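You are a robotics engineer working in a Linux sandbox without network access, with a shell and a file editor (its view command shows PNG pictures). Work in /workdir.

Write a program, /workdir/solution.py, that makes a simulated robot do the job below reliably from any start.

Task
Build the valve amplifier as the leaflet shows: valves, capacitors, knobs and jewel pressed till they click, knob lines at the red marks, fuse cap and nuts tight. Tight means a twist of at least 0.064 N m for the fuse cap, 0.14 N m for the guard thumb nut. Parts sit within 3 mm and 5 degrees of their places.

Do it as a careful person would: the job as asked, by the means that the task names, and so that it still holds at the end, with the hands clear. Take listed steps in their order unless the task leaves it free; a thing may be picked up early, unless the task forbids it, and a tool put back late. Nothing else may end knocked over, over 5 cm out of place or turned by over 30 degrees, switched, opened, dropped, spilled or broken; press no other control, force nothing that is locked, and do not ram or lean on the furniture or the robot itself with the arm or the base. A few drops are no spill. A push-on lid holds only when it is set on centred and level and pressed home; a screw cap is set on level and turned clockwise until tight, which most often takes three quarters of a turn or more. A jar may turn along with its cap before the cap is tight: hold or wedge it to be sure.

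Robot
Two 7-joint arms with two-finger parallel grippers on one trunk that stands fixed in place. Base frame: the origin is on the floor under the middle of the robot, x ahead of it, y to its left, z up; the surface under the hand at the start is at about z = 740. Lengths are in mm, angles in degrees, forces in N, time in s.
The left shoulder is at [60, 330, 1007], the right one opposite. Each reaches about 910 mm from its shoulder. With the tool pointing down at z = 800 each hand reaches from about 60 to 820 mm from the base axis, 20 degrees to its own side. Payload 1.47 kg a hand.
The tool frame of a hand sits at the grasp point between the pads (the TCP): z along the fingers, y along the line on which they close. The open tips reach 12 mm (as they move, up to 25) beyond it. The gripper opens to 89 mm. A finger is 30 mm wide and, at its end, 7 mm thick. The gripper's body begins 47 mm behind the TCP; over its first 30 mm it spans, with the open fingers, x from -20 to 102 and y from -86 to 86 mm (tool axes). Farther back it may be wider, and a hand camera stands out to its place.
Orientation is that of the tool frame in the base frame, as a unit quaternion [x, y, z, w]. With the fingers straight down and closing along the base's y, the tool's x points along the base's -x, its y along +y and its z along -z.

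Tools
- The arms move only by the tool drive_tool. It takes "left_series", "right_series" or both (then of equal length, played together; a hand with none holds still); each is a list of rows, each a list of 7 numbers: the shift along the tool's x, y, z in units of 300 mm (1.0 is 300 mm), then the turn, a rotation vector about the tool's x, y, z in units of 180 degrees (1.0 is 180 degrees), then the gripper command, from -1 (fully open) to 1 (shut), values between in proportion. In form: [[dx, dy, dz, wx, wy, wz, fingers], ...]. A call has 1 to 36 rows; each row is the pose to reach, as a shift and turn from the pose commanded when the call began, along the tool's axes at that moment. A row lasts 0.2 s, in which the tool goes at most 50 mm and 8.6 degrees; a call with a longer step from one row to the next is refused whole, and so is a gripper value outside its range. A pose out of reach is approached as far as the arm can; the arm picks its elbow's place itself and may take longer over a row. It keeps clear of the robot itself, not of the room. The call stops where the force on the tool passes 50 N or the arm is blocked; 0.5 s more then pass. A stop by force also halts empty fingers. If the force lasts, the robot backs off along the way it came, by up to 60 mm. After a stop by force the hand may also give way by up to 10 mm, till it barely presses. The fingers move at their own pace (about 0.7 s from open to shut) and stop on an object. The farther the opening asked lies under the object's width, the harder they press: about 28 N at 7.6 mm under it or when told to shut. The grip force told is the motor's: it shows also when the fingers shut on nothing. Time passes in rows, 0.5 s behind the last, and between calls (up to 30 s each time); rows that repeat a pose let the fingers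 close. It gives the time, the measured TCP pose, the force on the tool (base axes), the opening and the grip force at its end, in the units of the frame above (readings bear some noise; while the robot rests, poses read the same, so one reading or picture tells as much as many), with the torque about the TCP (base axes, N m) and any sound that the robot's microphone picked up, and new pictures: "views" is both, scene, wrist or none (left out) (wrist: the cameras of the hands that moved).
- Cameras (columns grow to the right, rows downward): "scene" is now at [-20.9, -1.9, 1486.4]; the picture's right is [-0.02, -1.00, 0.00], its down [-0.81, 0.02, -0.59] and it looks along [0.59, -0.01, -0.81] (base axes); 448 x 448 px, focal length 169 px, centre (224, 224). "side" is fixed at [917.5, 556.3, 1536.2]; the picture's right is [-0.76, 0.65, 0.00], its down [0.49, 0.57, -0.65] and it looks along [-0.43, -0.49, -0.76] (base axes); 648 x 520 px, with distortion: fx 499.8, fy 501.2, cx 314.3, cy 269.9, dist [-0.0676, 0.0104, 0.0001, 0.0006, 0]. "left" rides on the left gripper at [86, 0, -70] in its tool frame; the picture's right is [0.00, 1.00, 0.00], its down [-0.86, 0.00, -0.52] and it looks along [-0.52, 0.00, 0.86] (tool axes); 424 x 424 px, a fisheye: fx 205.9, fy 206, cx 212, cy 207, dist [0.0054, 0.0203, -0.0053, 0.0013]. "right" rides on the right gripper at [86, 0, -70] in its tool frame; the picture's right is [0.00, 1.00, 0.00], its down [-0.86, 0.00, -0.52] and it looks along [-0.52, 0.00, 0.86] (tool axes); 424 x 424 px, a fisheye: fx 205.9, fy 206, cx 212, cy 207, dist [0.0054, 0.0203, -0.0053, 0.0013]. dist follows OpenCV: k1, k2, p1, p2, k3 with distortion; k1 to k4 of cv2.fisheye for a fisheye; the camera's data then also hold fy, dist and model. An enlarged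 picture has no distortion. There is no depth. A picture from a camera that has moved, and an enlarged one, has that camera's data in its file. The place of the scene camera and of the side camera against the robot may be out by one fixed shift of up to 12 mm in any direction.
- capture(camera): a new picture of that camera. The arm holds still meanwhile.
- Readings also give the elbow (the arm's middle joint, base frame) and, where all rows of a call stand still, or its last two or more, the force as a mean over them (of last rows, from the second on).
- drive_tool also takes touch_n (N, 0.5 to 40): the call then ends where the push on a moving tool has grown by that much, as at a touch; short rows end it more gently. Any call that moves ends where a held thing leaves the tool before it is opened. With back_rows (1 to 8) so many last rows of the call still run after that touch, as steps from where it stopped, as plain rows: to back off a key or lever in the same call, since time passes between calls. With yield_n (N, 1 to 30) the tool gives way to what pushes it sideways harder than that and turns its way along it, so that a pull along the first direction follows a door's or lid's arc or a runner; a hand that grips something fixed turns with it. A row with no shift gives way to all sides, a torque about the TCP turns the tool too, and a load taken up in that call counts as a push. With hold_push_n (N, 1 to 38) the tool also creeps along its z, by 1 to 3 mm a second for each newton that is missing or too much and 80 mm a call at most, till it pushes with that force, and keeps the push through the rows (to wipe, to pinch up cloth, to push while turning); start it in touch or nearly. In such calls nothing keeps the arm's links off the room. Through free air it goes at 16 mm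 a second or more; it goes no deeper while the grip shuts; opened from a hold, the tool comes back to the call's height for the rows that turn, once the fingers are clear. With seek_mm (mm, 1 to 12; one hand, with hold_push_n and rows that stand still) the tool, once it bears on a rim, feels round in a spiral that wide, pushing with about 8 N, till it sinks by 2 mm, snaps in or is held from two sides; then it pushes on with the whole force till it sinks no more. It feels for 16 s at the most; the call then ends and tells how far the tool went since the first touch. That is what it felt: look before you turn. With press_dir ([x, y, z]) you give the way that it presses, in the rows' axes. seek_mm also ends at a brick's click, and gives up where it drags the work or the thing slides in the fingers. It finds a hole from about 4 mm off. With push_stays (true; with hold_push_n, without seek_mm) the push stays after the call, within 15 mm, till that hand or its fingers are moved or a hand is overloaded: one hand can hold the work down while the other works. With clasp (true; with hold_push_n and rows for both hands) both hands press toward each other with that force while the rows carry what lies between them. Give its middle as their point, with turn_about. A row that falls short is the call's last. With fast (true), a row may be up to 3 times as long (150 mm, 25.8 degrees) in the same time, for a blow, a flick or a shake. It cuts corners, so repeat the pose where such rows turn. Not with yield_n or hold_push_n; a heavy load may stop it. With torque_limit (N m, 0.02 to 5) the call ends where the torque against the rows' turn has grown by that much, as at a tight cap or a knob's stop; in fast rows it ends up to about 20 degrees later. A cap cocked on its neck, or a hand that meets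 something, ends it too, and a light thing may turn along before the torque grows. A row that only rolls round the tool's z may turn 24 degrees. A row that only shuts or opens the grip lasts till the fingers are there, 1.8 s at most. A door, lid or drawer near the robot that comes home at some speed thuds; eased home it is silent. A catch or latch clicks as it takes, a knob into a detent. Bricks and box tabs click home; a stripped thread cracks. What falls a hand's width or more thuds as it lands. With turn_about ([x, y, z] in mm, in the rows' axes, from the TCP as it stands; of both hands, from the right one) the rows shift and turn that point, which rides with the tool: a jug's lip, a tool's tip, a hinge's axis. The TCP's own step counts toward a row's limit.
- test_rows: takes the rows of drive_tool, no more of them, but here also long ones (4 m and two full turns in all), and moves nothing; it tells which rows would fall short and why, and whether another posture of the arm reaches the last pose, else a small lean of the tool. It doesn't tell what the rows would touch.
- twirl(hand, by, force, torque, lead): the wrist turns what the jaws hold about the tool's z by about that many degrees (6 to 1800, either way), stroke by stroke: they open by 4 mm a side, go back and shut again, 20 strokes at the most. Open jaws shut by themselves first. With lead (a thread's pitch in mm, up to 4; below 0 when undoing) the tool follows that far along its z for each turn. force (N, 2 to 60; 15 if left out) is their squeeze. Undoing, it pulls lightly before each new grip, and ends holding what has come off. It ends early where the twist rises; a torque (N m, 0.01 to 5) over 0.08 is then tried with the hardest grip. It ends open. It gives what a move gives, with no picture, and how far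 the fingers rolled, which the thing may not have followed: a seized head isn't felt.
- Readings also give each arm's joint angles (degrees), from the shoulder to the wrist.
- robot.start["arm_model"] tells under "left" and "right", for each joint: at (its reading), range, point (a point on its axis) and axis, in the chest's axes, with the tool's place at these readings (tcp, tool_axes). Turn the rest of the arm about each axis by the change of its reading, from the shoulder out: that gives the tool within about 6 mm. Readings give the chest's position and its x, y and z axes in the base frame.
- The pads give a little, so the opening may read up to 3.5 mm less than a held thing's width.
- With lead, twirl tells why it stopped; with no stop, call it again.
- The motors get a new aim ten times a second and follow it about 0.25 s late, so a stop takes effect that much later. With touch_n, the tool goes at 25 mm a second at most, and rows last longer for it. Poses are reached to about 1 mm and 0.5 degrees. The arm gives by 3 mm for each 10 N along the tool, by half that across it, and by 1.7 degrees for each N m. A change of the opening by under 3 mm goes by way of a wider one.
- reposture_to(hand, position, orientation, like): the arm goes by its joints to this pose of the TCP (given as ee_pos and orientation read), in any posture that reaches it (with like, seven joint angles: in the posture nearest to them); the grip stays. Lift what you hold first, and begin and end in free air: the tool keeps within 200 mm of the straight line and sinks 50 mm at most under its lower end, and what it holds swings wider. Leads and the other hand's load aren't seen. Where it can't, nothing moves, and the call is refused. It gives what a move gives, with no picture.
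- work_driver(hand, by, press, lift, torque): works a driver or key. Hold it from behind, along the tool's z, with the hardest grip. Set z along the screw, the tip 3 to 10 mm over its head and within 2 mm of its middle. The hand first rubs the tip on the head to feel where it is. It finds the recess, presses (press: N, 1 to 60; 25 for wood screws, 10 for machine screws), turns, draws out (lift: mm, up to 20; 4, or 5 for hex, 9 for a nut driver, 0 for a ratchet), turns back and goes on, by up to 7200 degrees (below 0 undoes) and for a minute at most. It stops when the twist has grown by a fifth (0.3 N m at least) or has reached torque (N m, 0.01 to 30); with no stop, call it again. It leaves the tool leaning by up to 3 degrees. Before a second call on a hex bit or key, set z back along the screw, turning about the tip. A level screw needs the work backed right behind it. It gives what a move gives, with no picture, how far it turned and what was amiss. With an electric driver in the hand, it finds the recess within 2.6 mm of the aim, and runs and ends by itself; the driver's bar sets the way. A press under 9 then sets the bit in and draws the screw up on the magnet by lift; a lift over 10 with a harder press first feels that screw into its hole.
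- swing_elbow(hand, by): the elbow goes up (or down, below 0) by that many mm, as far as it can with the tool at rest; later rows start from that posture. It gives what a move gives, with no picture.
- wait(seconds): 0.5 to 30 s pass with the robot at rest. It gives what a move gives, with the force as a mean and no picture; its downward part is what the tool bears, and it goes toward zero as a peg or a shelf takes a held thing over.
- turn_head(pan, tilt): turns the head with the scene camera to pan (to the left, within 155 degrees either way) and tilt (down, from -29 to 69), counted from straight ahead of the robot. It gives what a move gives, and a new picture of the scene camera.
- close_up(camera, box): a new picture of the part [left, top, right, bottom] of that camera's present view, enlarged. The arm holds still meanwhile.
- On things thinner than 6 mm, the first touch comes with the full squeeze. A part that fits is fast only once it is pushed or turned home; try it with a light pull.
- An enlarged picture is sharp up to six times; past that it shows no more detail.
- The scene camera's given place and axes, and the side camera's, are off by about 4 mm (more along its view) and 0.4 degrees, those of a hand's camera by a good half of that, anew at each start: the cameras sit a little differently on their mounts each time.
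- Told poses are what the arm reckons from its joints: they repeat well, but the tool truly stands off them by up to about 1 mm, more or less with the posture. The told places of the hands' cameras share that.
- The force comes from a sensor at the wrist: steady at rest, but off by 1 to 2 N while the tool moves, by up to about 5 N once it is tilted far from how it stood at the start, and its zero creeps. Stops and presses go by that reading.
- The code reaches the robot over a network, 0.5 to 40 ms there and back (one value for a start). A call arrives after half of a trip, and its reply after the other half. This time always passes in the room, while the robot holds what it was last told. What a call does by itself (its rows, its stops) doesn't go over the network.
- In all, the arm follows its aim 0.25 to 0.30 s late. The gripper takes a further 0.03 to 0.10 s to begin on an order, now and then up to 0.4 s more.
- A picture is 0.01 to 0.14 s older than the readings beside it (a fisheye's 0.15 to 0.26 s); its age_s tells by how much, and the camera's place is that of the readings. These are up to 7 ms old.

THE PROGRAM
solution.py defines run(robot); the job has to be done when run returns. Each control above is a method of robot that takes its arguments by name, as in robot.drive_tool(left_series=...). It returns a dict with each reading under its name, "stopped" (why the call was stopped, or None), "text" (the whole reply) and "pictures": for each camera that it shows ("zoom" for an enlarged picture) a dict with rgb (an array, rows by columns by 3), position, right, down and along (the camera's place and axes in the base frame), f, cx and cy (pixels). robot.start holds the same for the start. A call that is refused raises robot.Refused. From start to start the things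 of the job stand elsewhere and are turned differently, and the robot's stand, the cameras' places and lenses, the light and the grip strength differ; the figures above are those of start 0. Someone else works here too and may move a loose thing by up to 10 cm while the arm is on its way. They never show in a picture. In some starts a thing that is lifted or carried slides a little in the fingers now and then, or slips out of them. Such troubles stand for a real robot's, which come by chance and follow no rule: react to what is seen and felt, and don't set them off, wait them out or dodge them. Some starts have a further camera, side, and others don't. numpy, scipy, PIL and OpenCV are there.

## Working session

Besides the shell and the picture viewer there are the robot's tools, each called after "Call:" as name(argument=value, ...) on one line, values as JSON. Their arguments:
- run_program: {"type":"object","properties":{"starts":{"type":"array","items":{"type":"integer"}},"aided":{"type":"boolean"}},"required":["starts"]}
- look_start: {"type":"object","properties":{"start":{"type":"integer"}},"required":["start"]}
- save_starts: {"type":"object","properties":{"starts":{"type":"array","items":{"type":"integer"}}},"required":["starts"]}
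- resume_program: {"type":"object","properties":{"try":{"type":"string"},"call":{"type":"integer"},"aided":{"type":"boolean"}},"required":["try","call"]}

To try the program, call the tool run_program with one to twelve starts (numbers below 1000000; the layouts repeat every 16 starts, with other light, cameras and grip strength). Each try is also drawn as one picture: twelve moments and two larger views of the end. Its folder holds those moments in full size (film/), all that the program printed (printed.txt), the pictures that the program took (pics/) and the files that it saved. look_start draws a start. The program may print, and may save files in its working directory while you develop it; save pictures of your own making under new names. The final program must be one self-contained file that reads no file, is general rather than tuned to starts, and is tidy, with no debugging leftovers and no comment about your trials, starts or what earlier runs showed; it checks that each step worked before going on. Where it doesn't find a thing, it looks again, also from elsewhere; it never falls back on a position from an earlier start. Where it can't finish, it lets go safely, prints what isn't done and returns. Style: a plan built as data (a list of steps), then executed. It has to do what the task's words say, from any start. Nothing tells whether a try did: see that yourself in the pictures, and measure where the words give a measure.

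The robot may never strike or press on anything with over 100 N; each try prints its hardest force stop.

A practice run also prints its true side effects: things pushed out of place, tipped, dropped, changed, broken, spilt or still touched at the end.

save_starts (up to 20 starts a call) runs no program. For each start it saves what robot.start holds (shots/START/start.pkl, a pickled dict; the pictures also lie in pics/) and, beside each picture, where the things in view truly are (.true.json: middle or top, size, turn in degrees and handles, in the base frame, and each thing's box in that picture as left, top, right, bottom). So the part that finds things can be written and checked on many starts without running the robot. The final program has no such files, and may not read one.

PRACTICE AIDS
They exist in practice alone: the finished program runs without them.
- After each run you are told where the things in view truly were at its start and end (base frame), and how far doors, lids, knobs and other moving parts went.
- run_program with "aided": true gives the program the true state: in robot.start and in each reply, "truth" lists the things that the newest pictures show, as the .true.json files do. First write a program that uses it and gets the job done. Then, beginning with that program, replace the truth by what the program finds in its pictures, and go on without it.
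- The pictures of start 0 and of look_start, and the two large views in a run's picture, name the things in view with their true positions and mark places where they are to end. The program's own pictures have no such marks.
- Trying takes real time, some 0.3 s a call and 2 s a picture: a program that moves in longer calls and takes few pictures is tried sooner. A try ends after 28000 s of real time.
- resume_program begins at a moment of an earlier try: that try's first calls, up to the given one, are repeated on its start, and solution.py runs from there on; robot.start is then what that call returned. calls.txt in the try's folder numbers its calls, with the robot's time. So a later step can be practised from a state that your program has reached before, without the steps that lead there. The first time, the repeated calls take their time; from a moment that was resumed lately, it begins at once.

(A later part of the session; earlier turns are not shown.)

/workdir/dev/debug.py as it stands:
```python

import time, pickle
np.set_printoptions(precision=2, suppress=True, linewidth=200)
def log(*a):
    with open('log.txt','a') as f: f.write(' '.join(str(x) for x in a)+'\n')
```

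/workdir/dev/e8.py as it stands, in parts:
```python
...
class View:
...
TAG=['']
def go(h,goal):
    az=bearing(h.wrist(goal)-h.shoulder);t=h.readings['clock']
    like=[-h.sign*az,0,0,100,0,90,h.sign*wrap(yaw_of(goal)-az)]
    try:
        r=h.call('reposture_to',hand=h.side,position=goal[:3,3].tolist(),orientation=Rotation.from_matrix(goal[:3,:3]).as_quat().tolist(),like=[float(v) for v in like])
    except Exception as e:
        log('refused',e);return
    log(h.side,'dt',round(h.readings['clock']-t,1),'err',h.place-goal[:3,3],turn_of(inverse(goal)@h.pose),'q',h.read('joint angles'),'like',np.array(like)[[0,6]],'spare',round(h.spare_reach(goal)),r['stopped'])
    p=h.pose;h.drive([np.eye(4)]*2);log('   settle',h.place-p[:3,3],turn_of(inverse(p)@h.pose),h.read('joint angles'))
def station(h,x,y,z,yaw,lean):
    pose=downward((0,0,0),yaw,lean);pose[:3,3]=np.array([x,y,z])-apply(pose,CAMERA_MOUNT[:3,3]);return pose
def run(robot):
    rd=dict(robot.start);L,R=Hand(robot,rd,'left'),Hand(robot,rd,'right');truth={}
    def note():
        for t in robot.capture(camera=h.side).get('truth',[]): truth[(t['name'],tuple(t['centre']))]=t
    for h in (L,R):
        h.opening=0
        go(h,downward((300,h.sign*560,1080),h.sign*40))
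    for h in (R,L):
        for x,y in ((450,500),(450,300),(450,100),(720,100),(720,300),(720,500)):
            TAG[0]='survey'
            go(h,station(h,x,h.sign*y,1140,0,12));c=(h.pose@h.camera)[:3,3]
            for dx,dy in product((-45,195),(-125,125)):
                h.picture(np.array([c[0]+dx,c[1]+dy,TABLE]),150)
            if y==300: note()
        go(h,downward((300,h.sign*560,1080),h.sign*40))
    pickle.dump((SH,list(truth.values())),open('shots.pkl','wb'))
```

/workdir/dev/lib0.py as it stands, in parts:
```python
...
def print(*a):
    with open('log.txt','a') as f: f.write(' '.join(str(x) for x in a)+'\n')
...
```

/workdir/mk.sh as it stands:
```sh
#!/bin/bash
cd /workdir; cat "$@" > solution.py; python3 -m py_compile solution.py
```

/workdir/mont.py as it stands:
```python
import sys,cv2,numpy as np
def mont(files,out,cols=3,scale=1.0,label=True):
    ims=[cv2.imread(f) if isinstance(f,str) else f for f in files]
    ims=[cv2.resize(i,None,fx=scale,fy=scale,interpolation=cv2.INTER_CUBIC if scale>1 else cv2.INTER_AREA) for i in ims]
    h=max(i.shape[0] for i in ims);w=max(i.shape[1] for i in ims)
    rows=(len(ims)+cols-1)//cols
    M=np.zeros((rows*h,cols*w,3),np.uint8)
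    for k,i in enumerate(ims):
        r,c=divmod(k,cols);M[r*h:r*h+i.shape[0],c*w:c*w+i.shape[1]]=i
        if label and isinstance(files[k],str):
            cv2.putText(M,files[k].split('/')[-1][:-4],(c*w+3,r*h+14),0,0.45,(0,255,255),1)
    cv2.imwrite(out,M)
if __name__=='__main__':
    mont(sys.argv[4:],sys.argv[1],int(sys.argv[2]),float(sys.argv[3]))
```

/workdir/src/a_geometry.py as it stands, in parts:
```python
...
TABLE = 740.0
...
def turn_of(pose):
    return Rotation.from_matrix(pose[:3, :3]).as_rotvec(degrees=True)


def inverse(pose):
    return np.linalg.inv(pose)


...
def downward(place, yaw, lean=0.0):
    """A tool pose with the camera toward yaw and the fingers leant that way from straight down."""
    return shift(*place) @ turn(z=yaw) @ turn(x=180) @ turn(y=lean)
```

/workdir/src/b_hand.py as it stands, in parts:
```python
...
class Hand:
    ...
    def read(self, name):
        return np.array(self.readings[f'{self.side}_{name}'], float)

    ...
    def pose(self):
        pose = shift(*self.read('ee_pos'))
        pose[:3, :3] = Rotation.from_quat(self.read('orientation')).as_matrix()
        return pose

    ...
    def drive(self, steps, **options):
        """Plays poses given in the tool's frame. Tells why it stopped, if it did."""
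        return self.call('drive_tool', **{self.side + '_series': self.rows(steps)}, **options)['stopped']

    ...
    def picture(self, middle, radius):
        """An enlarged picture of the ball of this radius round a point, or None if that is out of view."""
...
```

Call:
run_program(starts=[27], aided=true)

```text
start 27: the program ran to its end; ended at 50 s after 84 calls; force stops 0; side effects: none; picture: runs/010_start27/film.png
truly, at the start (base frame, mm): amplifier chassis middle [668.0, 101.0, 815.0], turned 174.0 degrees; guard plate middle [848.0, 380.0, 757.0], turned -88.0 degrees; transformer cover middle [743.0, 459.0, 771.0], turned -115.0 degrees; fuse middle [693.0, 289.0, 762.0], turned -88.0 degrees; spacer sleeve middle [769.0, 352.0, 788.0], turned -88.0 degrees; spacer sleeve middle [771.0, 292.0, 788.0], turned -88.0 degrees; fuse cap middle [721.0, 317.0, 757.0], turned -85.0 degrees; guard thumb nut middle [559.0, 538.0, 747.0], turned -39.0 degrees; guard thumb nut middle [574.0, 484.0, 747.0], turned 41.0 degrees; large valve middle [829.0, -147.0, 782.0], turned -68.0 degrees; small valve middle [734.0, -118.0, 773.0], turned -122.0 degrees; capacitor middle [751.0, -264.0, 773.0], turned -48.0 degrees; pointer knob middle [663.0, -123.0, 755.0], turned -98.0 degrees; large valve middle [914.0, -163.0, 776.0], turned -180.0 degrees; small valve middle [754.0, -216.0, 773.0], turned -38.0 degrees; capacitor middle [838.0, -262.0, 773.0], turned -30.0 degrees
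truly, at the end (base frame, mm): amplifier chassis middle [668.0, 101.0, 815.0], turned 174.0 degrees; guard plate middle [848.0, 380.0, 757.0], turned -88.0 degrees; transformer cover middle [743.0, 459.0, 771.0], turned -115.0 degrees; fuse middle [693.0, 289.0, 762.0], turned -88.0 degrees; spacer sleeve middle [769.0, 352.0, 788.0], turned -88.0 degrees; spacer sleeve middle [771.0, 292.0, 788.0], turned -88.0 degrees; fuse cap middle [721.0, 317.0, 757.0], turned -85.0 degrees; guard thumb nut middle [559.0, 538.0, 747.0], turned -39.0 degrees; guard thumb nut middle [574.0, 484.0, 747.0], turned 41.0 degrees; large valve middle [829.0, -147.0, 782.0], turned -68.0 degrees; small valve middle [734.0, -118.0, 773.0], turned -122.0 degrees; capacitor middle [751.0, -264.0, 773.0], turned -48.0 degrees; pointer knob middle [663.0, -123.0, 755.0], turned -98.0 degrees; large valve middle [914.0, -163.0, 776.0], turned -180.0 degrees; small valve middle [754.0, -216.0, 773.0], turned -38.0 degrees; capacitor middle [838.0, -262.0, 773.0], turned -30.0 degrees
```

```bash
cd /workdir && cat runs/010_start27/log.txt && python3 - <<'E'
import pickle,numpy as np,cv2
from mont import mont
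S,T=pickle.load(open('runs/010_start27/shots.pkl','rb'))
print(len(S),S[0]['pic']['f'])
mont([s['pic']['rgb'][:,:,::-1] for s in S],'v/a.png',8,0.55)
E
```

```text
left dt 3.4 err [ 0.  -0.2  0. ] [ 0.   -0.    0.12] q [-42.8 -28.3  -0.8 125.   -0.3  83.3  -3.5] like [-43.79  -3.79] spare 238 None
   settle [ 0.1 -0.1  0. ] [ 0.  0. -0.] [-42.7 -28.3  -0.8 125.   -0.3  83.3  -3.4]
right dt 3.6 err [-0.7 -0.3  0. ] [ 0.22 -0.08 -0.01] q [-42.5 -28.3  -1.1 125.   -0.3  83.4  -3.5] like [-43.77  -3.77] spare 238 None
   settle [0.7 0.2 0.1] [-0.   -0.   -0.11] [-42.5 -28.2  -1.1 124.9  -0.3  83.4  -3.5]
right dt 1.5 err [0.07 0.8  0.45] [-0.02 -0.18  0.23] q [-52.3 -32.7  16.2 133.9  17.   69.1 -42.5] like [-33.5 -33.5] spare 282 None
   settle [-0.1 -0.2  0.1] [-0.01 -0.    0.11] [-52.2 -32.8  16.1 133.9  17.   69.1 -42.5]
right dt 2.1 err [-0.43 -0.1  -0.35] [-0.13 -0.07  0.1 ] q [  6.  -41.3   0.2 141.2  -1.4  68.4   6.7] like [6.74 6.74] spare 313 None
   settle [ 0.3 -0.3  0.2] [ 0.11 -0.    0.01] [  5.9 -41.3   0.2 141.1  -1.3  68.4   6.6]
right dt 2.0 err [0.37 0.6  0.15] [ 0.   -0.07  0.  ] q [ 63.5 -25.5 -19.4 128.2 -17.9  68.5  50.7] like [41.73 41.73] spare 256 None
   settle [-0.2 -0.5  0. ] [ 0.11 -0.11  0.01] [ 63.4 -25.7 -19.4 128.3 -17.9  68.4  50.6]
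right dt 2.1 err [ 0.67  0.4  -0.15] [-0.24 -0.07  0.09] q [28.4 23.1 -7.2 75.8 -1.9 70.3 22.6] like [23.3 23.3] spare 68 None
   settle [-0.5  0.1  0.1] [-0.01 -0.    0.11] [28.4 23.  -7.2 76.  -1.9 70.2 22.6]
right dt 1.8 err [-0.23 -0.1   0.45] [ 0.1  -0.07  0.13] q [-9.3 12.8 14.1 90.6 -4.1 65.   5.7] like [3.23 3.23] spare 109 None
   settle [0.  0.3 0. ] [0. 0. 0.] [-9.2 12.8 14.1 90.6 -4.2 65.1  5.7]
right dt 1.6 err [-0.53 -0.2  -0.25] [ 0.13 -0.41 -0.1 ] q [ -2.4  19.  -18.7  82.5  10.7  68.8 -22.6] like [-17.65 -17.65] spare 87 None
   settle [0.1 0.  0.4] [-0.01  0.58  0.11] [ -2.3  18.5 -18.6  83.3  10.7  67.9 -22.6]
right dt 1.8 err [-0.9  0.  -0.6] [ 0.25  0.03 -0.12] q [-42.7 -28.4  -1.  125.1  -0.3  83.3  -3.6] like [-43.77  -3.77] spare 238 None
   settle [ 0.4 -0.1  0.8] [-0.25 -0.03  0.11] [-42.7 -28.3  -0.9 125.   -0.4  83.4  -3.4]
left dt 1.5 err [-0.03 -0.1   0.15] [ 0.24 -0.29 -0.09] q [-52.1 -32.7  16.1 133.9  16.7  69.  -42.4] like [-33.53 -33.53] spare 281 None
   settle [-0.1  0.1 -0.1] [-0.1  -0.   -0.13] [-52.  -32.7  16.  133.9  16.7  68.9 -42.4]
left dt 2.1 err [ 0.07 -0.2   0.15] [0.22 0.06 0.14] q [  6.1 -41.4   0.2 141.2  -1.5  68.2   6.7] like [6.7 6.7] spare 313 None
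   settle [0.2 0.3 0.1] [-0.1  -0.13 -0.13] [  6.  -41.3   0.2 141.2  -1.4  68.2   6.5]
left dt 2.1 err [-0.23  0.    0.05] [-0.02 -0.07  0.23] q [ 63.3 -25.7 -19.3 128.4 -17.9  68.4  50.6] like [41.71 41.71] spare 256 None
   settle [0.  0.  0.1] [ 0.01  0.   -0.11] [ 63.2 -25.7 -19.2 128.4 -17.9  68.4  50.6]
left dt 1.9 err [0.07 0.1  0.35] [-0.01 -0.07  0.11] q [27.9 22.8 -6.7 76.1 -2.  70.2 22.3] like [23.28 23.28] spare 68 None
   settle [ 0.  -0.3 -0.3] [ 0.11 -0.    0.01] [28.  22.8 -6.8 76.2 -2.  70.1 22.4]
left dt 1.8 err [ 0.37  0.3  -0.15] [-0.08  0.06 -0.35] q [-9.5 12.8 14.3 90.7 -4.3 64.8  5.9] like [3.21 3.21] spare 109 None
   settle [0.  0.1 0. ] [-0.01 -0.    0.11] [-9.4 12.8 14.3 90.7 -4.3 64.9  5.9]
left dt 1.6 err [-0.43 -0.2   0.35] [-0.23 -0.07 -0.02] q [ -1.7  18.8 -19.5  82.8  11.1  68.5 -22.7] like [-17.67 -17.67] spare 87 None
   settle [ 0.1  0.  -0.2] [ 0.11 -0.11  0.01] [ -1.7  18.8 -19.4  82.8  11.   68.5 -22.6]
left dt 1.9 err [-0.1 -0.2 -0.5] [-0.37  0.35 -0.24] q [-42.7 -28.6  -1.  125.4  -0.1  83.   -3.4] like [-43.79  -3.79] spare 238 None
   settle [-0.2  0.1  0.7] [ 0.08 -0.22  0.25] [-42.7 -28.5  -1.  125.1  -0.2  83.2  -3.5]
48 473.8
```

View /workdir/v/a.png

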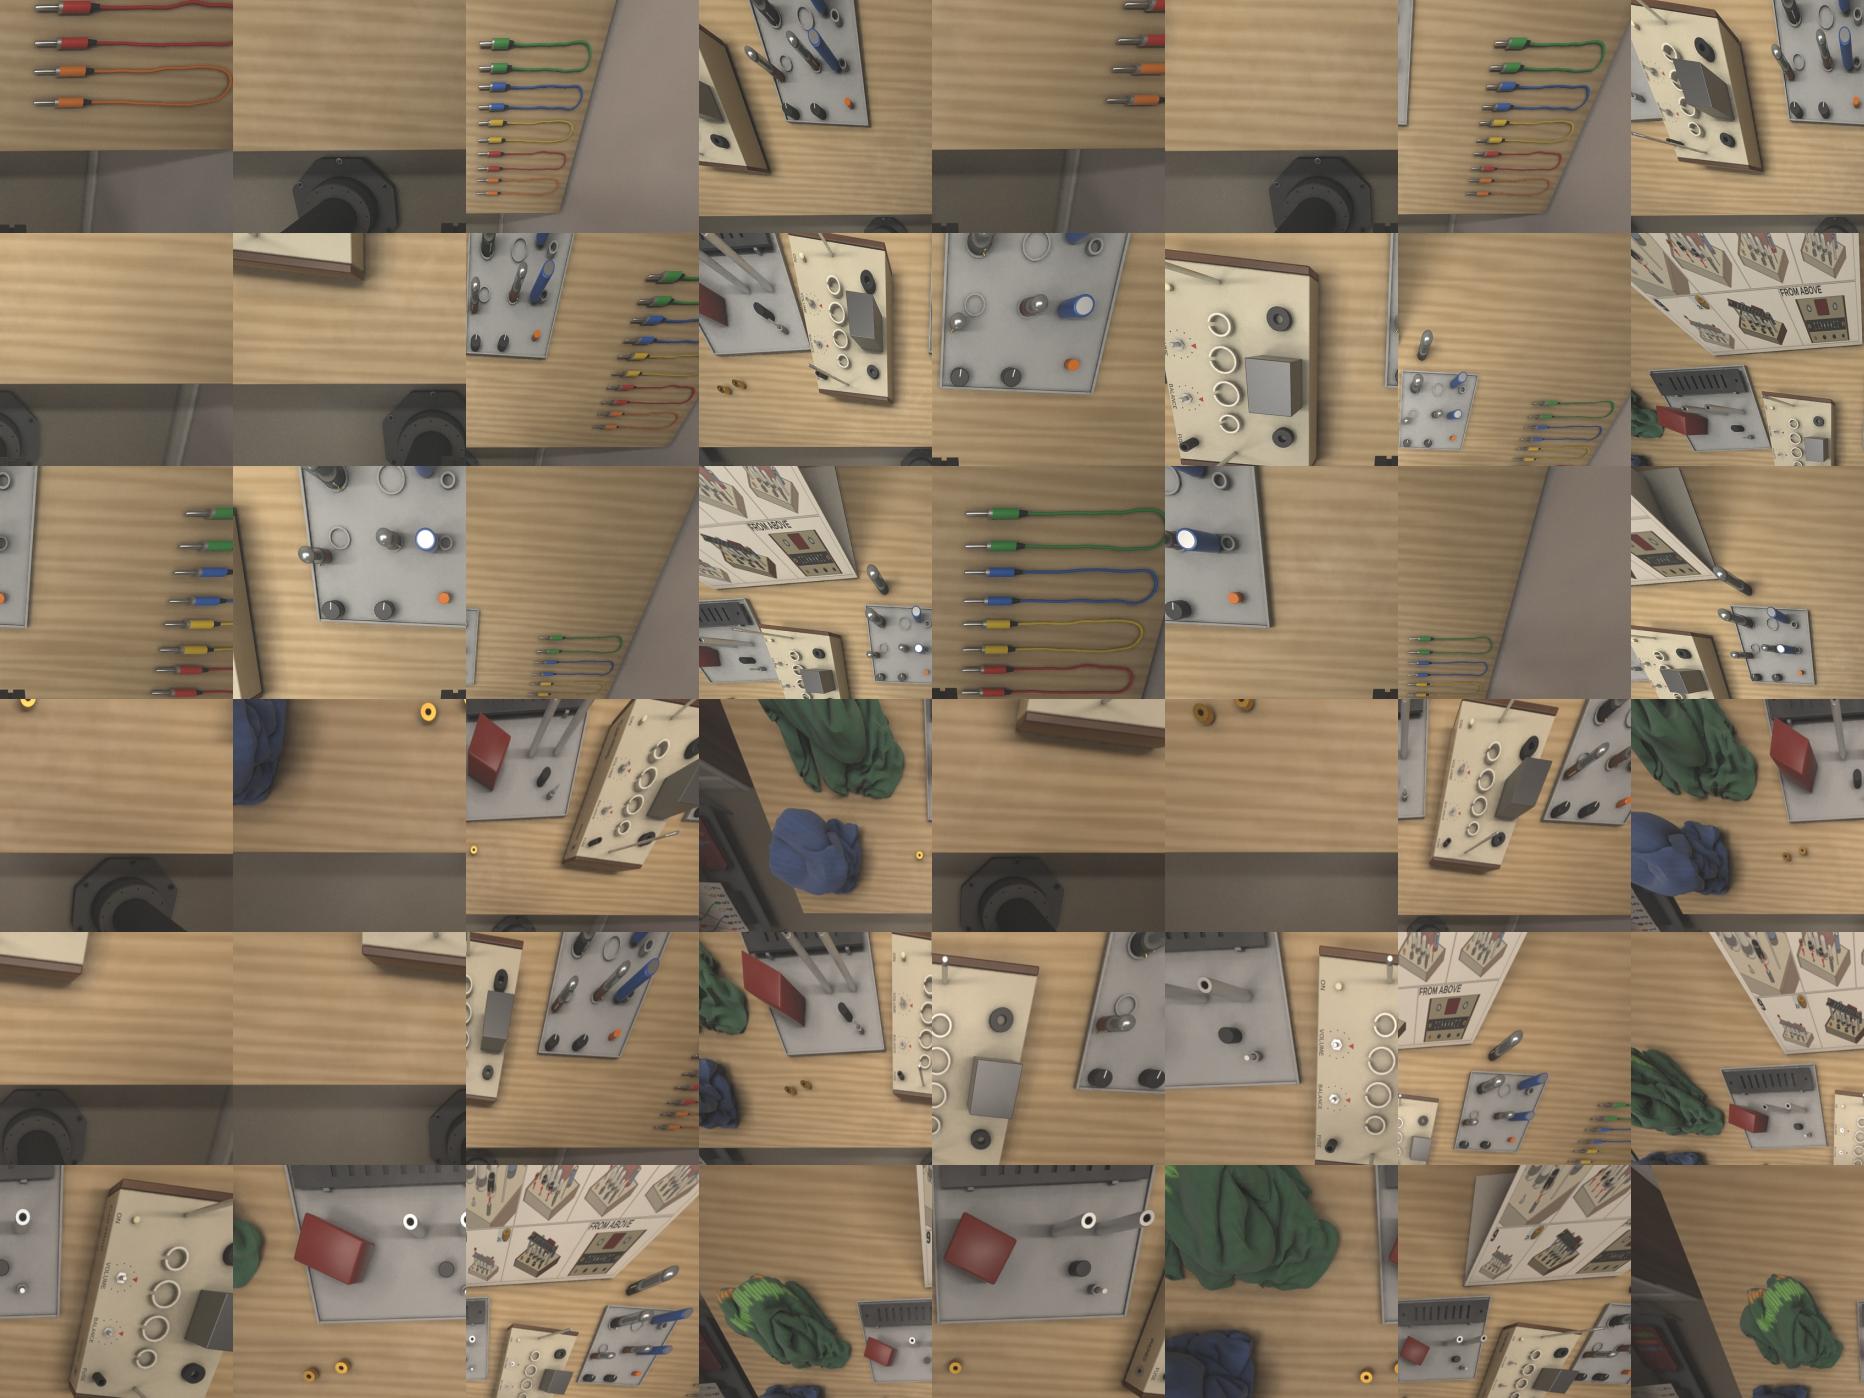

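```bash
cd /workdir && python3 - <<'E'
s=open('dev/e8.py').read()
a=s.index("    for h in (R,L):");b=s.index("        go(h,downward((300,h.sign*560,1080),h.sign*40))\n    pickle")
s=s[:a]+'''    for h in (R,L):
        for x,y,lean in ((410,500,12),(410,300,12),(410,100,12),(595,100,12),(595,300,12),(595,500,12),(760,500,23),(760,300,23),(760,100,23)):
            TAG[0]='survey'
            go(h,station(h,x,h.sign*y,1140,0,lean));c=(h.pose@h.camera)[:3,3]
            for dy in (-110,110):
                h.picture(np.array([c[0]+400*np.tan(np.radians(lean-12)),c[1]+dy,TABLE]),150)
            if y==300 and x>500: note()
'''+s[b:]
s=s.replace("    p=h.pose;h.drive([np.eye(4)]*2);log('   settle',h.place-p[:3,3],turn_of(inverse(p)@h.pose),h.read('joint angles'))","    h.drive([np.eye(4)])")
s=s.replace("truth={}","truth={(t['name'],tuple(t['centre'])):t for t in robot.start['truth']}")
open('dev/e8.py','w').write(s)
E
./mk.sh src/a_geometry.py src/b_hand.py dev/debug.py dev/e8.py
```

```text
(no output)
```

Call:
run_program(starts=[16,17,18,19,20,21,22,23], aided=true)

```text
start 16: the program ran to its end; ended at 63 s after 84 calls; force stops 0; side effects: none; picture: runs/011_start16/film.png
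truly, at the start (base frame, mm): amplifier chassis middle [479.0, -28.0, 815.0], turned 29.0 degrees; guard plate middle [700.0, 285.0, 757.0], turned -90.0 degrees; transformer cover middle [612.0, 360.0, 771.0], turned -90.0 degrees; spacer sleeve middle [620.0, 260.0, 788.0], turned -90.0 degrees; spacer sleeve middle [620.0, 200.0, 788.0], turned -90.0 degrees; fuse cap middle [420.0, 210.0, 751.0], turned 145.0 degrees; guard thumb nut middle [530.0, 361.0, 753.0], turned -24.0 degrees; guard thumb nut middle [452.0, 350.0, 747.0], turned -78.0 degrees; large valve middle [662.0, -260.0, 782.0], turned -62.0 degrees; small valve middle [589.0, -262.0, 773.0], turned -107.0 degrees; capacitor middle [593.0, -379.0, 773.0], turned 74.0 degrees; pointer knob middle [519.0, -266.0, 755.0], turned -57.0 degrees; large valve middle [812.0, -312.0, 776.0], turned -162.0 degrees; small valve middle [594.0, -336.0, 773.0], turned -32.0 degrees; capacitor middle [750.0, -347.0, 767.0], turned 61.0 degrees; pointer knob middle [502.0, -322.0, 755.0], turned 146.0 degrees
truly, at the end (base frame, mm): amplifier chassis middle [479.0, -28.0, 815.0], turned 29.0 degrees; guard plate middle [700.0, 285.0, 757.0], turned -90.0 degrees; transformer cover middle [612.0, 360.0, 771.0], turned -90.0 degrees; spacer sleeve middle [620.0, 260.0, 788.0], turned -90.0 degrees; spacer sleeve middle [620.0, 200.0, 788.0], turned -90.0 degrees; fuse cap middle [420.0, 210.0, 751.0], turned 145.0 degrees; guard thumb nut middle [530.0, 361.0, 753.0], turned -24.0 degrees; guard thumb nut middle [452.0, 350.0, 747.0], turned -78.0 degrees; large valve middle [662.0, -260.0, 782.0], turned -62.0 degrees; small valve middle [589.0, -262.0, 773.0], turned -107.0 degrees; capacitor middle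 [593.0, -379.0, 773.0], turned 74.0 degrees; pointer knob middle [519.0, -266.0, 755.0], turned -57.0 degrees; large valve middle [812.0, -312.0, 776.0], turned -162.0 degrees; small valve middle [594.0, -336.0, 773.0], turned -32.0 degrees; capacitor middle [750.0, -347.0, 767.0], turned 61.0 degrees; pointer knob middle [502.0, -322.0, 755.0], turned 146.0 degrees

start 17: the program ran to its end; ended at 62 s after 84 calls; force stops 0; side effects: none; picture: runs/011_start17/film.png
truly, at the start (base frame, mm): amplifier chassis middle [545.0, 20.0, 815.0], turned -90.0 degrees; guard plate middle [650.0, 335.0, 757.0], turned -90.0 degrees; transformer cover middle [778.0, 318.0, 765.0], turned -94.0 degrees; fuse middle [492.0, 250.0, 762.0], turned -90.0 degrees; spacer sleeve middle [570.0, 310.0, 788.0], turned -90.0 degrees; spacer sleeve middle [570.0, 250.0, 788.0], turned -90.0 degrees; fuse cap middle [533.0, 351.0, 757.0], turned 106.0 degrees; guard thumb nut middle [364.0, 404.0, 747.0], turned -171.0 degrees; guard thumb nut middle [413.0, 363.0, 747.0], turned 151.0 degrees; large valve middle [767.0, -287.0, 776.0], turned 131.0 degrees; small valve middle [565.0, -148.0, 752.0], turned 30.0 degrees; capacitor middle [609.0, -377.0, 773.0], turned 149.0 degrees; pointer knob middle [499.0, -221.0, 755.0], turned -61.0 degrees; large valve middle [641.0, -294.0, 782.0], turned -131.0 degrees; small valve middle [588.0, -327.0, 773.0], turned -117.0 degrees; capacitor middle [665.0, -354.0, 773.0], turned -64.0 degrees
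truly, at the end (base frame, mm): amplifier chassis middle [545.0, 20.0, 815.0], turned -90.0 degrees; guard plate middle [650.0, 335.0, 757.0], turned -90.0 degrees; transformer cover middle [778.0, 318.0, 765.0], turned -94.0 degrees; fuse middle [492.0, 250.0, 762.0], turned -90.0 degrees; spacer sleeve middle [570.0, 310.0, 788.0], turned -90.0 degrees; spacer sleeve middle [570.0, 250.0, 788.0], turned -90.0 degrees; fuse cap middle [533.0, 351.0, 757.0], turned 106.0 degrees; guard thumb nut middle [364.0, 404.0, 747.0], turned -171.0 degrees; guard thumb nut middle [413.0, 363.0, 747.0], turned 151.0 degrees; large valve middle [767.0, -287.0, 776.0], turned 131.0 degrees; small valve middle [565.0, -148.0, 752.0], turned 30.0 degrees; capacitor middle [609.0, -377.0, 773.0], turned 149.0 degrees; pointer knob middle [499.0, -221.0, 755.0], turned -61.0 degrees; large valve middle [641.0, -294.0, 782.0], turned -131.0 degrees; small valve middle [588.0, -327.0, 773.0], turned -117.0 degrees; capacitor middle [665.0, -354.0, 773.0], turned -64.0 degrees

start 18: the program ran to its end; ended at 63 s after 84 calls; force stops 0; side effects: none; picture: runs/011_start18/film.png
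truly, at the start (base frame, mm): amplifier chassis middle [629.0, -79.0, 815.0], turned 31.0 degrees; guard plate middle [750.0, 235.0, 757.0], turned -90.0 degrees; transformer cover middle [439.0, 205.0, 765.0], turned -52.0 degrees; fuse middle [592.0, 150.0, 762.0], turned -90.0 degrees; spacer sleeve middle [670.0, 210.0, 788.0], turned -90.0 degrees; spacer sleeve middle [670.0, 150.0, 788.0], turned -90.0 degrees; fuse cap middle [588.0, 259.0, 757.0], turned -69.0 degrees; guard thumb nut middle [693.0, 404.0, 747.0], turned -141.0 degrees; guard thumb nut middle [497.0, 306.0, 747.0], turned 171.0 degrees; large valve middle [758.0, -323.0, 782.0], turned 95.0 degrees; small valve middle [679.0, -291.0, 773.0], turned 110.0 degrees; capacitor middle [641.0, -478.0, 773.0], turned -62.0 degrees; pointer knob middle [587.0, -316.0, 755.0], turned -55.0 degrees; large valve middle [707.0, -356.0, 782.0], turned -107.0 degrees; small valve middle [624.0, -372.0, 773.0], turned 170.0 degrees; capacitor middle [744.0, -446.0, 774.0], turned -85.0 degrees
truly, at the end (base frame, mm): amplifier chassis middle [629.0, -79.0, 815.0], turned 31.0 degrees; guard plate middle [750.0, 235.0, 757.0], turned -90.0 degrees; transformer cover middle [439.0, 205.0, 765.0], turned -52.0 degrees; fuse middle [592.0, 150.0, 762.0], turned -90.0 degrees; spacer sleeve middle [670.0, 210.0, 788.0], turned -90.0 degrees; spacer sleeve middle [670.0, 150.0, 788.0], turned -90.0 degrees; fuse cap middle [588.0, 259.0, 757.0], turned -69.0 degrees; guard thumb nut middle [693.0, 404.0, 747.0], turned -141.0 degrees; guard thumb nut middle [497.0, 306.0, 747.0], turned 171.0 degrees; large valve middle [758.0, -323.0, 782.0], turned 95.0 degrees; small valve middle [679.0, -291.0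, 773.0], turned 110.0 degrees; capacitor middle [641.0, -478.0, 773.0], turned -62.0 degrees; pointer knob middle [587.0, -316.0, 755.0], turned -55.0 degrees; large valve middle [707.0, -356.0, 782.0], turned -107.0 degrees; small valve middle [624.0, -372.0, 773.0], turned 170.0 degrees; capacitor middle [744.0, -446.0, 774.0], turned -85.0 degrees

start 19: the program ran to its end; ended at 60 s after 84 calls; force stops 0; side effects: none; picture: runs/011_start19/film.png
truly, at the start (base frame, mm): amplifier chassis middle [589.0, -117.0, 815.0], turned 10.0 degrees; guard plate middle [716.0, 208.0, 757.0], turned -86.0 degrees; transformer cover middle [630.0, 255.0, 771.0], turned 15.0 degrees; spacer sleeve middle [639.0, 177.0, 788.0], turned -86.0 degrees; spacer sleeve middle [643.0, 117.0, 788.0], turned -86.0 degrees; fuse cap middle [390.0, 76.0, 751.0], turned -145.0 degrees; guard thumb nut middle [399.0, 345.0, 747.0], turned -90.0 degrees; guard thumb nut middle [428.0, 301.0, 747.0], turned 47.0 degrees; large valve middle [732.0, -273.0, 776.0], turned 72.0 degrees; small valve middle [647.0, -281.0, 767.0], turned 67.0 degrees; capacitor middle [598.0, -497.0, 773.0], turned -11.0 degrees; pointer knob middle [522.0, -345.0, 755.0], turned -24.0 degrees; large valve middle [671.0, -451.0, 782.0], turned 127.0 degrees; small valve middle [583.0, -437.0, 773.0], turned -91.0 degrees; capacitor middle [779.0, -460.0, 767.0], turned 162.0 degrees; pointer knob middle [523.0, -423.0, 755.0], turned 141.0 degrees
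truly, at the end (base frame, mm): amplifier chassis middle [589.0, -117.0, 815.0], turned 10.0 degrees; guard plate middle [716.0, 208.0, 757.0], turned -86.0 degrees; transformer cover middle [630.0, 255.0, 771.0], turned 15.0 degrees; spacer sleeve middle [639.0, 177.0, 788.0], turned -86.0 degrees; spacer sleeve middle [643.0, 117.0, 788.0], turned -86.0 degrees; fuse cap middle [390.0, 76.0, 751.0], turned -145.0 degrees; guard thumb nut middle [399.0, 345.0, 747.0], turned -90.0 degrees; guard thumb nut middle [428.0, 301.0, 747.0], turned 47.0 degrees; large valve middle [732.0, -273.0, 776.0], turned 72.0 degrees; small valve middle [647.0, -281.0, 767.0], turned 67.0 degrees; capacitor middle [598.0, -497.0, 773.0], turned -11.0 degrees; pointer knob middle [522.0, -345.0, 755.0], turned -24.0 degrees; large valve middle [671.0, -451.0, 782.0], turned 127.0 degrees; small valve middle [583.0, -437.0, 773.0], turned -91.0 degrees; capacitor middle [779.0, -460.0, 767.0], turned 162.0 degrees; pointer knob middle [523.0, -423.0, 755.0], turned 141.0 degrees

start 20: the program ran to its end; ended at 67 s after 84 calls; force stops 0; side effects: none; picture: runs/011_start20/film.png
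truly, at the start (base frame, mm): amplifier chassis middle [557.0, -19.0, 815.0], turned -26.0 degrees; guard plate middle [800.0, 285.0, 757.0], turned -90.0 degrees; transformer cover middle [712.0, 360.0, 771.0], turned -90.0 degrees; spacer sleeve middle [720.0, 260.0, 788.0], turned -90.0 degrees; spacer sleeve middle [720.0, 200.0, 788.0], turned -90.0 degrees; fuse cap middle [540.0, 260.0, 751.0], turned -19.0 degrees; guard thumb nut middle [589.0, 497.0, 747.0], turned 76.0 degrees; guard thumb nut middle [450.0, 384.0, 747.0], turned 41.0 degrees; large valve middle [794.0, -95.0, 776.0], turned -137.0 degrees; small valve middle [688.0, -242.0, 773.0], turned -71.0 degrees; capacitor middle [725.0, -410.0, 774.0], turned -87.0 degrees; pointer knob middle [645.0, -270.0, 755.0], turned -57.0 degrees; large valve middle [937.0, -312.0, 776.0], turned 4.0 degrees; small valve middle [720.0, -340.0, 773.0], turned -32.0 degrees; capacitor middle [896.0, -408.0, 767.0], turned -25.0 degrees; pointer knob middle [672.0, -322.0, 755.0], turned 16.0 degrees
truly, at the end (base frame, mm): amplifier chassis middle [557.0, -19.0, 815.0], turned -26.0 degrees; guard plate middle [800.0, 285.0, 757.0], turned -90.0 degrees; transformer cover middle [712.0, 360.0, 771.0], turned -90.0 degrees; spacer sleeve middle [720.0, 260.0, 788.0], turned -90.0 degrees; spacer sleeve middle [720.0, 200.0, 788.0], turned -90.0 degrees; fuse cap middle [540.0, 260.0, 751.0], turned -19.0 degrees; guard thumb nut middle [589.0, 497.0, 747.0], turned 76.0 degrees; guard thumb nut middle [450.0, 384.0, 747.0], turned 41.0 degrees; large valve middle [794.0, -95.0, 776.0], turned -137.0 degrees; small valve middle [688.0, -242.0, 773.0], turned -71.0 degrees; capacitor middle [725.0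, -410.0, 774.0], turned -87.0 degrees; pointer knob middle [645.0, -270.0, 755.0], turned -57.0 degrees; large valve middle [937.0, -312.0, 776.0], turned 4.0 degrees; small valve middle [720.0, -340.0, 773.0], turned -32.0 degrees; capacitor middle [896.0, -408.0, 767.0], turned -25.0 degrees; pointer knob middle [672.0, -322.0, 755.0], turned 16.0 degrees

start 21: the program ran to its end; ended at 63 s after 84 calls; force stops 0; side effects: none; picture: runs/011_start21/film.png
truly, at the start (base frame, mm): amplifier chassis middle [697.0, -74.0, 815.0], turned 8.0 degrees; guard plate middle [821.0, 241.0, 757.0], turned -88.0 degrees; transformer cover middle [729.0, 328.0, 771.0], turned 71.0 degrees; fuse middle [666.0, 149.0, 762.0], turned -88.0 degrees; spacer sleeve middle [742.0, 212.0, 788.0], turned -88.0 degrees; spacer sleeve middle [744.0, 152.0, 788.0], turned -88.0 degrees; fuse cap middle [708.0, 249.0, 757.0], turned -107.0 degrees; guard thumb nut middle [633.0, 362.0, 753.0], turned 6.0 degrees; guard thumb nut middle [572.0, 260.0, 747.0], turned 22.0 degrees; large valve middle [862.0, -288.0, 776.0], turned -1.0 degrees; small valve middle [717.0, -247.0, 767.0], turned -34.0 degrees; capacitor middle [686.0, -422.0, 773.0], turned -137.0 degrees; pointer knob middle [662.0, -284.0, 755.0], turned 85.0 degrees; large valve middle [889.0, -382.0, 776.0], turned -56.0 degrees; small valve middle [709.0, -375.0, 773.0], turned -35.0 degrees; capacitor middle [814.0, -462.0, 773.0], turned 120.0 degrees
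truly, at the end (base frame, mm): amplifier chassis middle [697.0, -74.0, 815.0], turned 8.0 degrees; guard plate middle [821.0, 241.0, 757.0], turned -88.0 degrees; transformer cover middle [729.0, 328.0, 771.0], turned 71.0 degrees; fuse middle [666.0, 149.0, 762.0], turned -88.0 degrees; spacer sleeve middle [742.0, 212.0, 788.0], turned -88.0 degrees; spacer sleeve middle [744.0, 152.0, 788.0], turned -88.0 degrees; fuse cap middle [708.0, 249.0, 757.0], turned -107.0 degrees; guard thumb nut middle [633.0, 362.0, 753.0], turned 6.0 degrees; guard thumb nut middle [572.0, 260.0, 747.0], turned 22.0 degrees; large valve middle [862.0, -288.0, 776.0], turned -1.0 degrees; small valve middle [717.0, -247.0, 767.0], turned -34.0 degrees; capacitor middle [686.0, -422.0, 773.0], turned -137.0 degrees; pointer knob middle [662.0, -284.0, 755.0], turned 85.0 degrees; large valve middle [889.0, -382.0, 776.0], turned -56.0 degrees; small valve middle [709.0, -375.0, 773.0], turned -35.0 degrees; capacitor middle [814.0, -462.0, 773.0], turned 120.0 degrees

start 22: the program ran to its end; ended at 62 s after 84 calls; force stops 0; side effects: none; picture: runs/011_start22/film.png
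truly, at the start (base frame, mm): amplifier chassis middle [557.0, -34.0, 815.0], turned -67.0 degrees; guard plate middle [700.0, 285.0, 757.0], turned -90.0 degrees; transformer cover middle [612.0, 360.0, 771.0], turned -90.0 degrees; spacer sleeve middle [620.0, 260.0, 788.0], turned -90.0 degrees; spacer sleeve middle [620.0, 200.0, 788.0], turned -90.0 degrees; fuse cap middle [406.0, 341.0, 751.0], turned 54.0 degrees; guard thumb nut middle [660.0, 470.0, 747.0], turned -84.0 degrees; guard thumb nut middle [520.0, 355.0, 753.0], turned -72.0 degrees; large valve middle [737.0, -172.0, 776.0], turned 40.0 degrees; small valve middle [600.0, -244.0, 773.0], turned 112.0 degrees; capacitor middle [640.0, -395.0, 773.0], turned -94.0 degrees; pointer knob middle [551.0, -233.0, 755.0], turned -169.0 degrees; large valve middle [783.0, -311.0, 755.0], turned -66.0 degrees; small valve middle [642.0, -346.0, 773.0], turned -91.0 degrees; capacitor middle [765.0, -404.0, 767.0], turned -164.0 degrees; pointer knob middle [550.0, -297.0, 755.0], turned 79.0 degrees
truly, at the end (base frame, mm): amplifier chassis middle [557.0, -34.0, 815.0], turned -67.0 degrees; guard plate middle [700.0, 285.0, 757.0], turned -90.0 degrees; transformer cover middle [612.0, 360.0, 771.0], turned -90.0 degrees; spacer sleeve middle [620.0, 260.0, 788.0], turned -90.0 degrees; spacer sleeve middle [620.0, 200.0, 788.0], turned -90.0 degrees; fuse cap middle [406.0, 341.0, 751.0], turned 54.0 degrees; guard thumb nut middle [660.0, 470.0, 747.0], turned -84.0 degrees; guard thumb nut middle [520.0, 355.0, 753.0], turned -72.0 degrees; large valve middle [737.0, -172.0, 776.0], turned 40.0 degrees; small valve middle [600.0, -244.0, 773.0], turned 112.0 degrees; capacitor middle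 [640.0, -395.0, 773.0], turned -94.0 degrees; pointer knob middle [551.0, -233.0, 755.0], turned -169.0 degrees; large valve middle [783.0, -311.0, 755.0], turned -66.0 degrees; small valve middle [642.0, -346.0, 773.0], turned -91.0 degrees; capacitor middle [765.0, -404.0, 767.0], turned -164.0 degrees; pointer knob middle [550.0, -297.0, 755.0], turned 79.0 degrees

start 23: the program ran to its end; ended at 63 s after 84 calls; force stops 0; side effects: none; picture: runs/011_start23/film.png
truly, at the start (base frame, mm): amplifier chassis middle [559.0, -42.0, 815.0], turned 179.0 degrees; guard plate middle [769.0, 286.0, 757.0], turned -90.0 degrees; transformer cover middle [471.0, 173.0, 765.0], turned 132.0 degrees; spacer sleeve middle [689.0, 261.0, 788.0], turned -90.0 degrees; spacer sleeve middle [689.0, 201.0, 788.0], turned -90.0 degrees; fuse cap middle [496.0, 281.0, 751.0], turned 75.0 degrees; guard thumb nut middle [441.0, 405.0, 747.0], turned 37.0 degrees; guard thumb nut middle [518.0, 346.0, 747.0], turned -155.0 degrees; large valve middle [800.0, -129.0, 776.0], turned 9.0 degrees; small valve middle [700.0, -198.0, 767.0], turned -20.0 degrees; capacitor middle [659.0, -435.0, 773.0], turned 67.0 degrees; pointer knob middle [627.0, -194.0, 749.0], turned 146.0 degrees; large valve middle [755.0, -344.0, 782.0], turned -126.0 degrees; small valve middle [684.0, -351.0, 773.0], turned -31.0 degrees; capacitor middle [843.0, -402.0, 752.0], turned 95.0 degrees; pointer knob middle [601.0, -383.0, 755.0], turned -45.0 degrees
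truly, at the end (base frame, mm): amplifier chassis middle [559.0, -42.0, 815.0], turned 179.0 degrees; guard plate middle [769.0, 286.0, 757.0], turned -90.0 degrees; transformer cover middle [471.0, 173.0, 765.0], turned 132.0 degrees; spacer sleeve middle [689.0, 261.0, 788.0], turned -90.0 degrees; spacer sleeve middle [689.0, 201.0, 788.0], turned -90.0 degrees; fuse cap middle [496.0, 281.0, 751.0], turned 75.0 degrees; guard thumb nut middle [441.0, 405.0, 747.0], turned 37.0 degrees; guard thumb nut middle [518.0, 346.0, 747.0], turned -155.0 degrees; large valve middle [800.0, -129.0, 776.0], turned 9.0 degrees; small valve middle [700.0, -198.0, 767.0], turned -20.0 degrees; capacitor middle [659.0, -435.0, 773.0], turned 67.0 degrees; pointer knob middle [627.0, -194.0, 749.0], turned 146.0 degrees; large valve middle [755.0, -344.0, 782.0], turned -126.0 degrees; small valve middle [684.0, -351.0, 773.0], turned -31.0 degrees; capacitor middle [843.0, -402.0, 752.0], turned 95.0 degrees; pointer knob middle [601.0, -383.0, 755.0], turned -45.0 degrees
```

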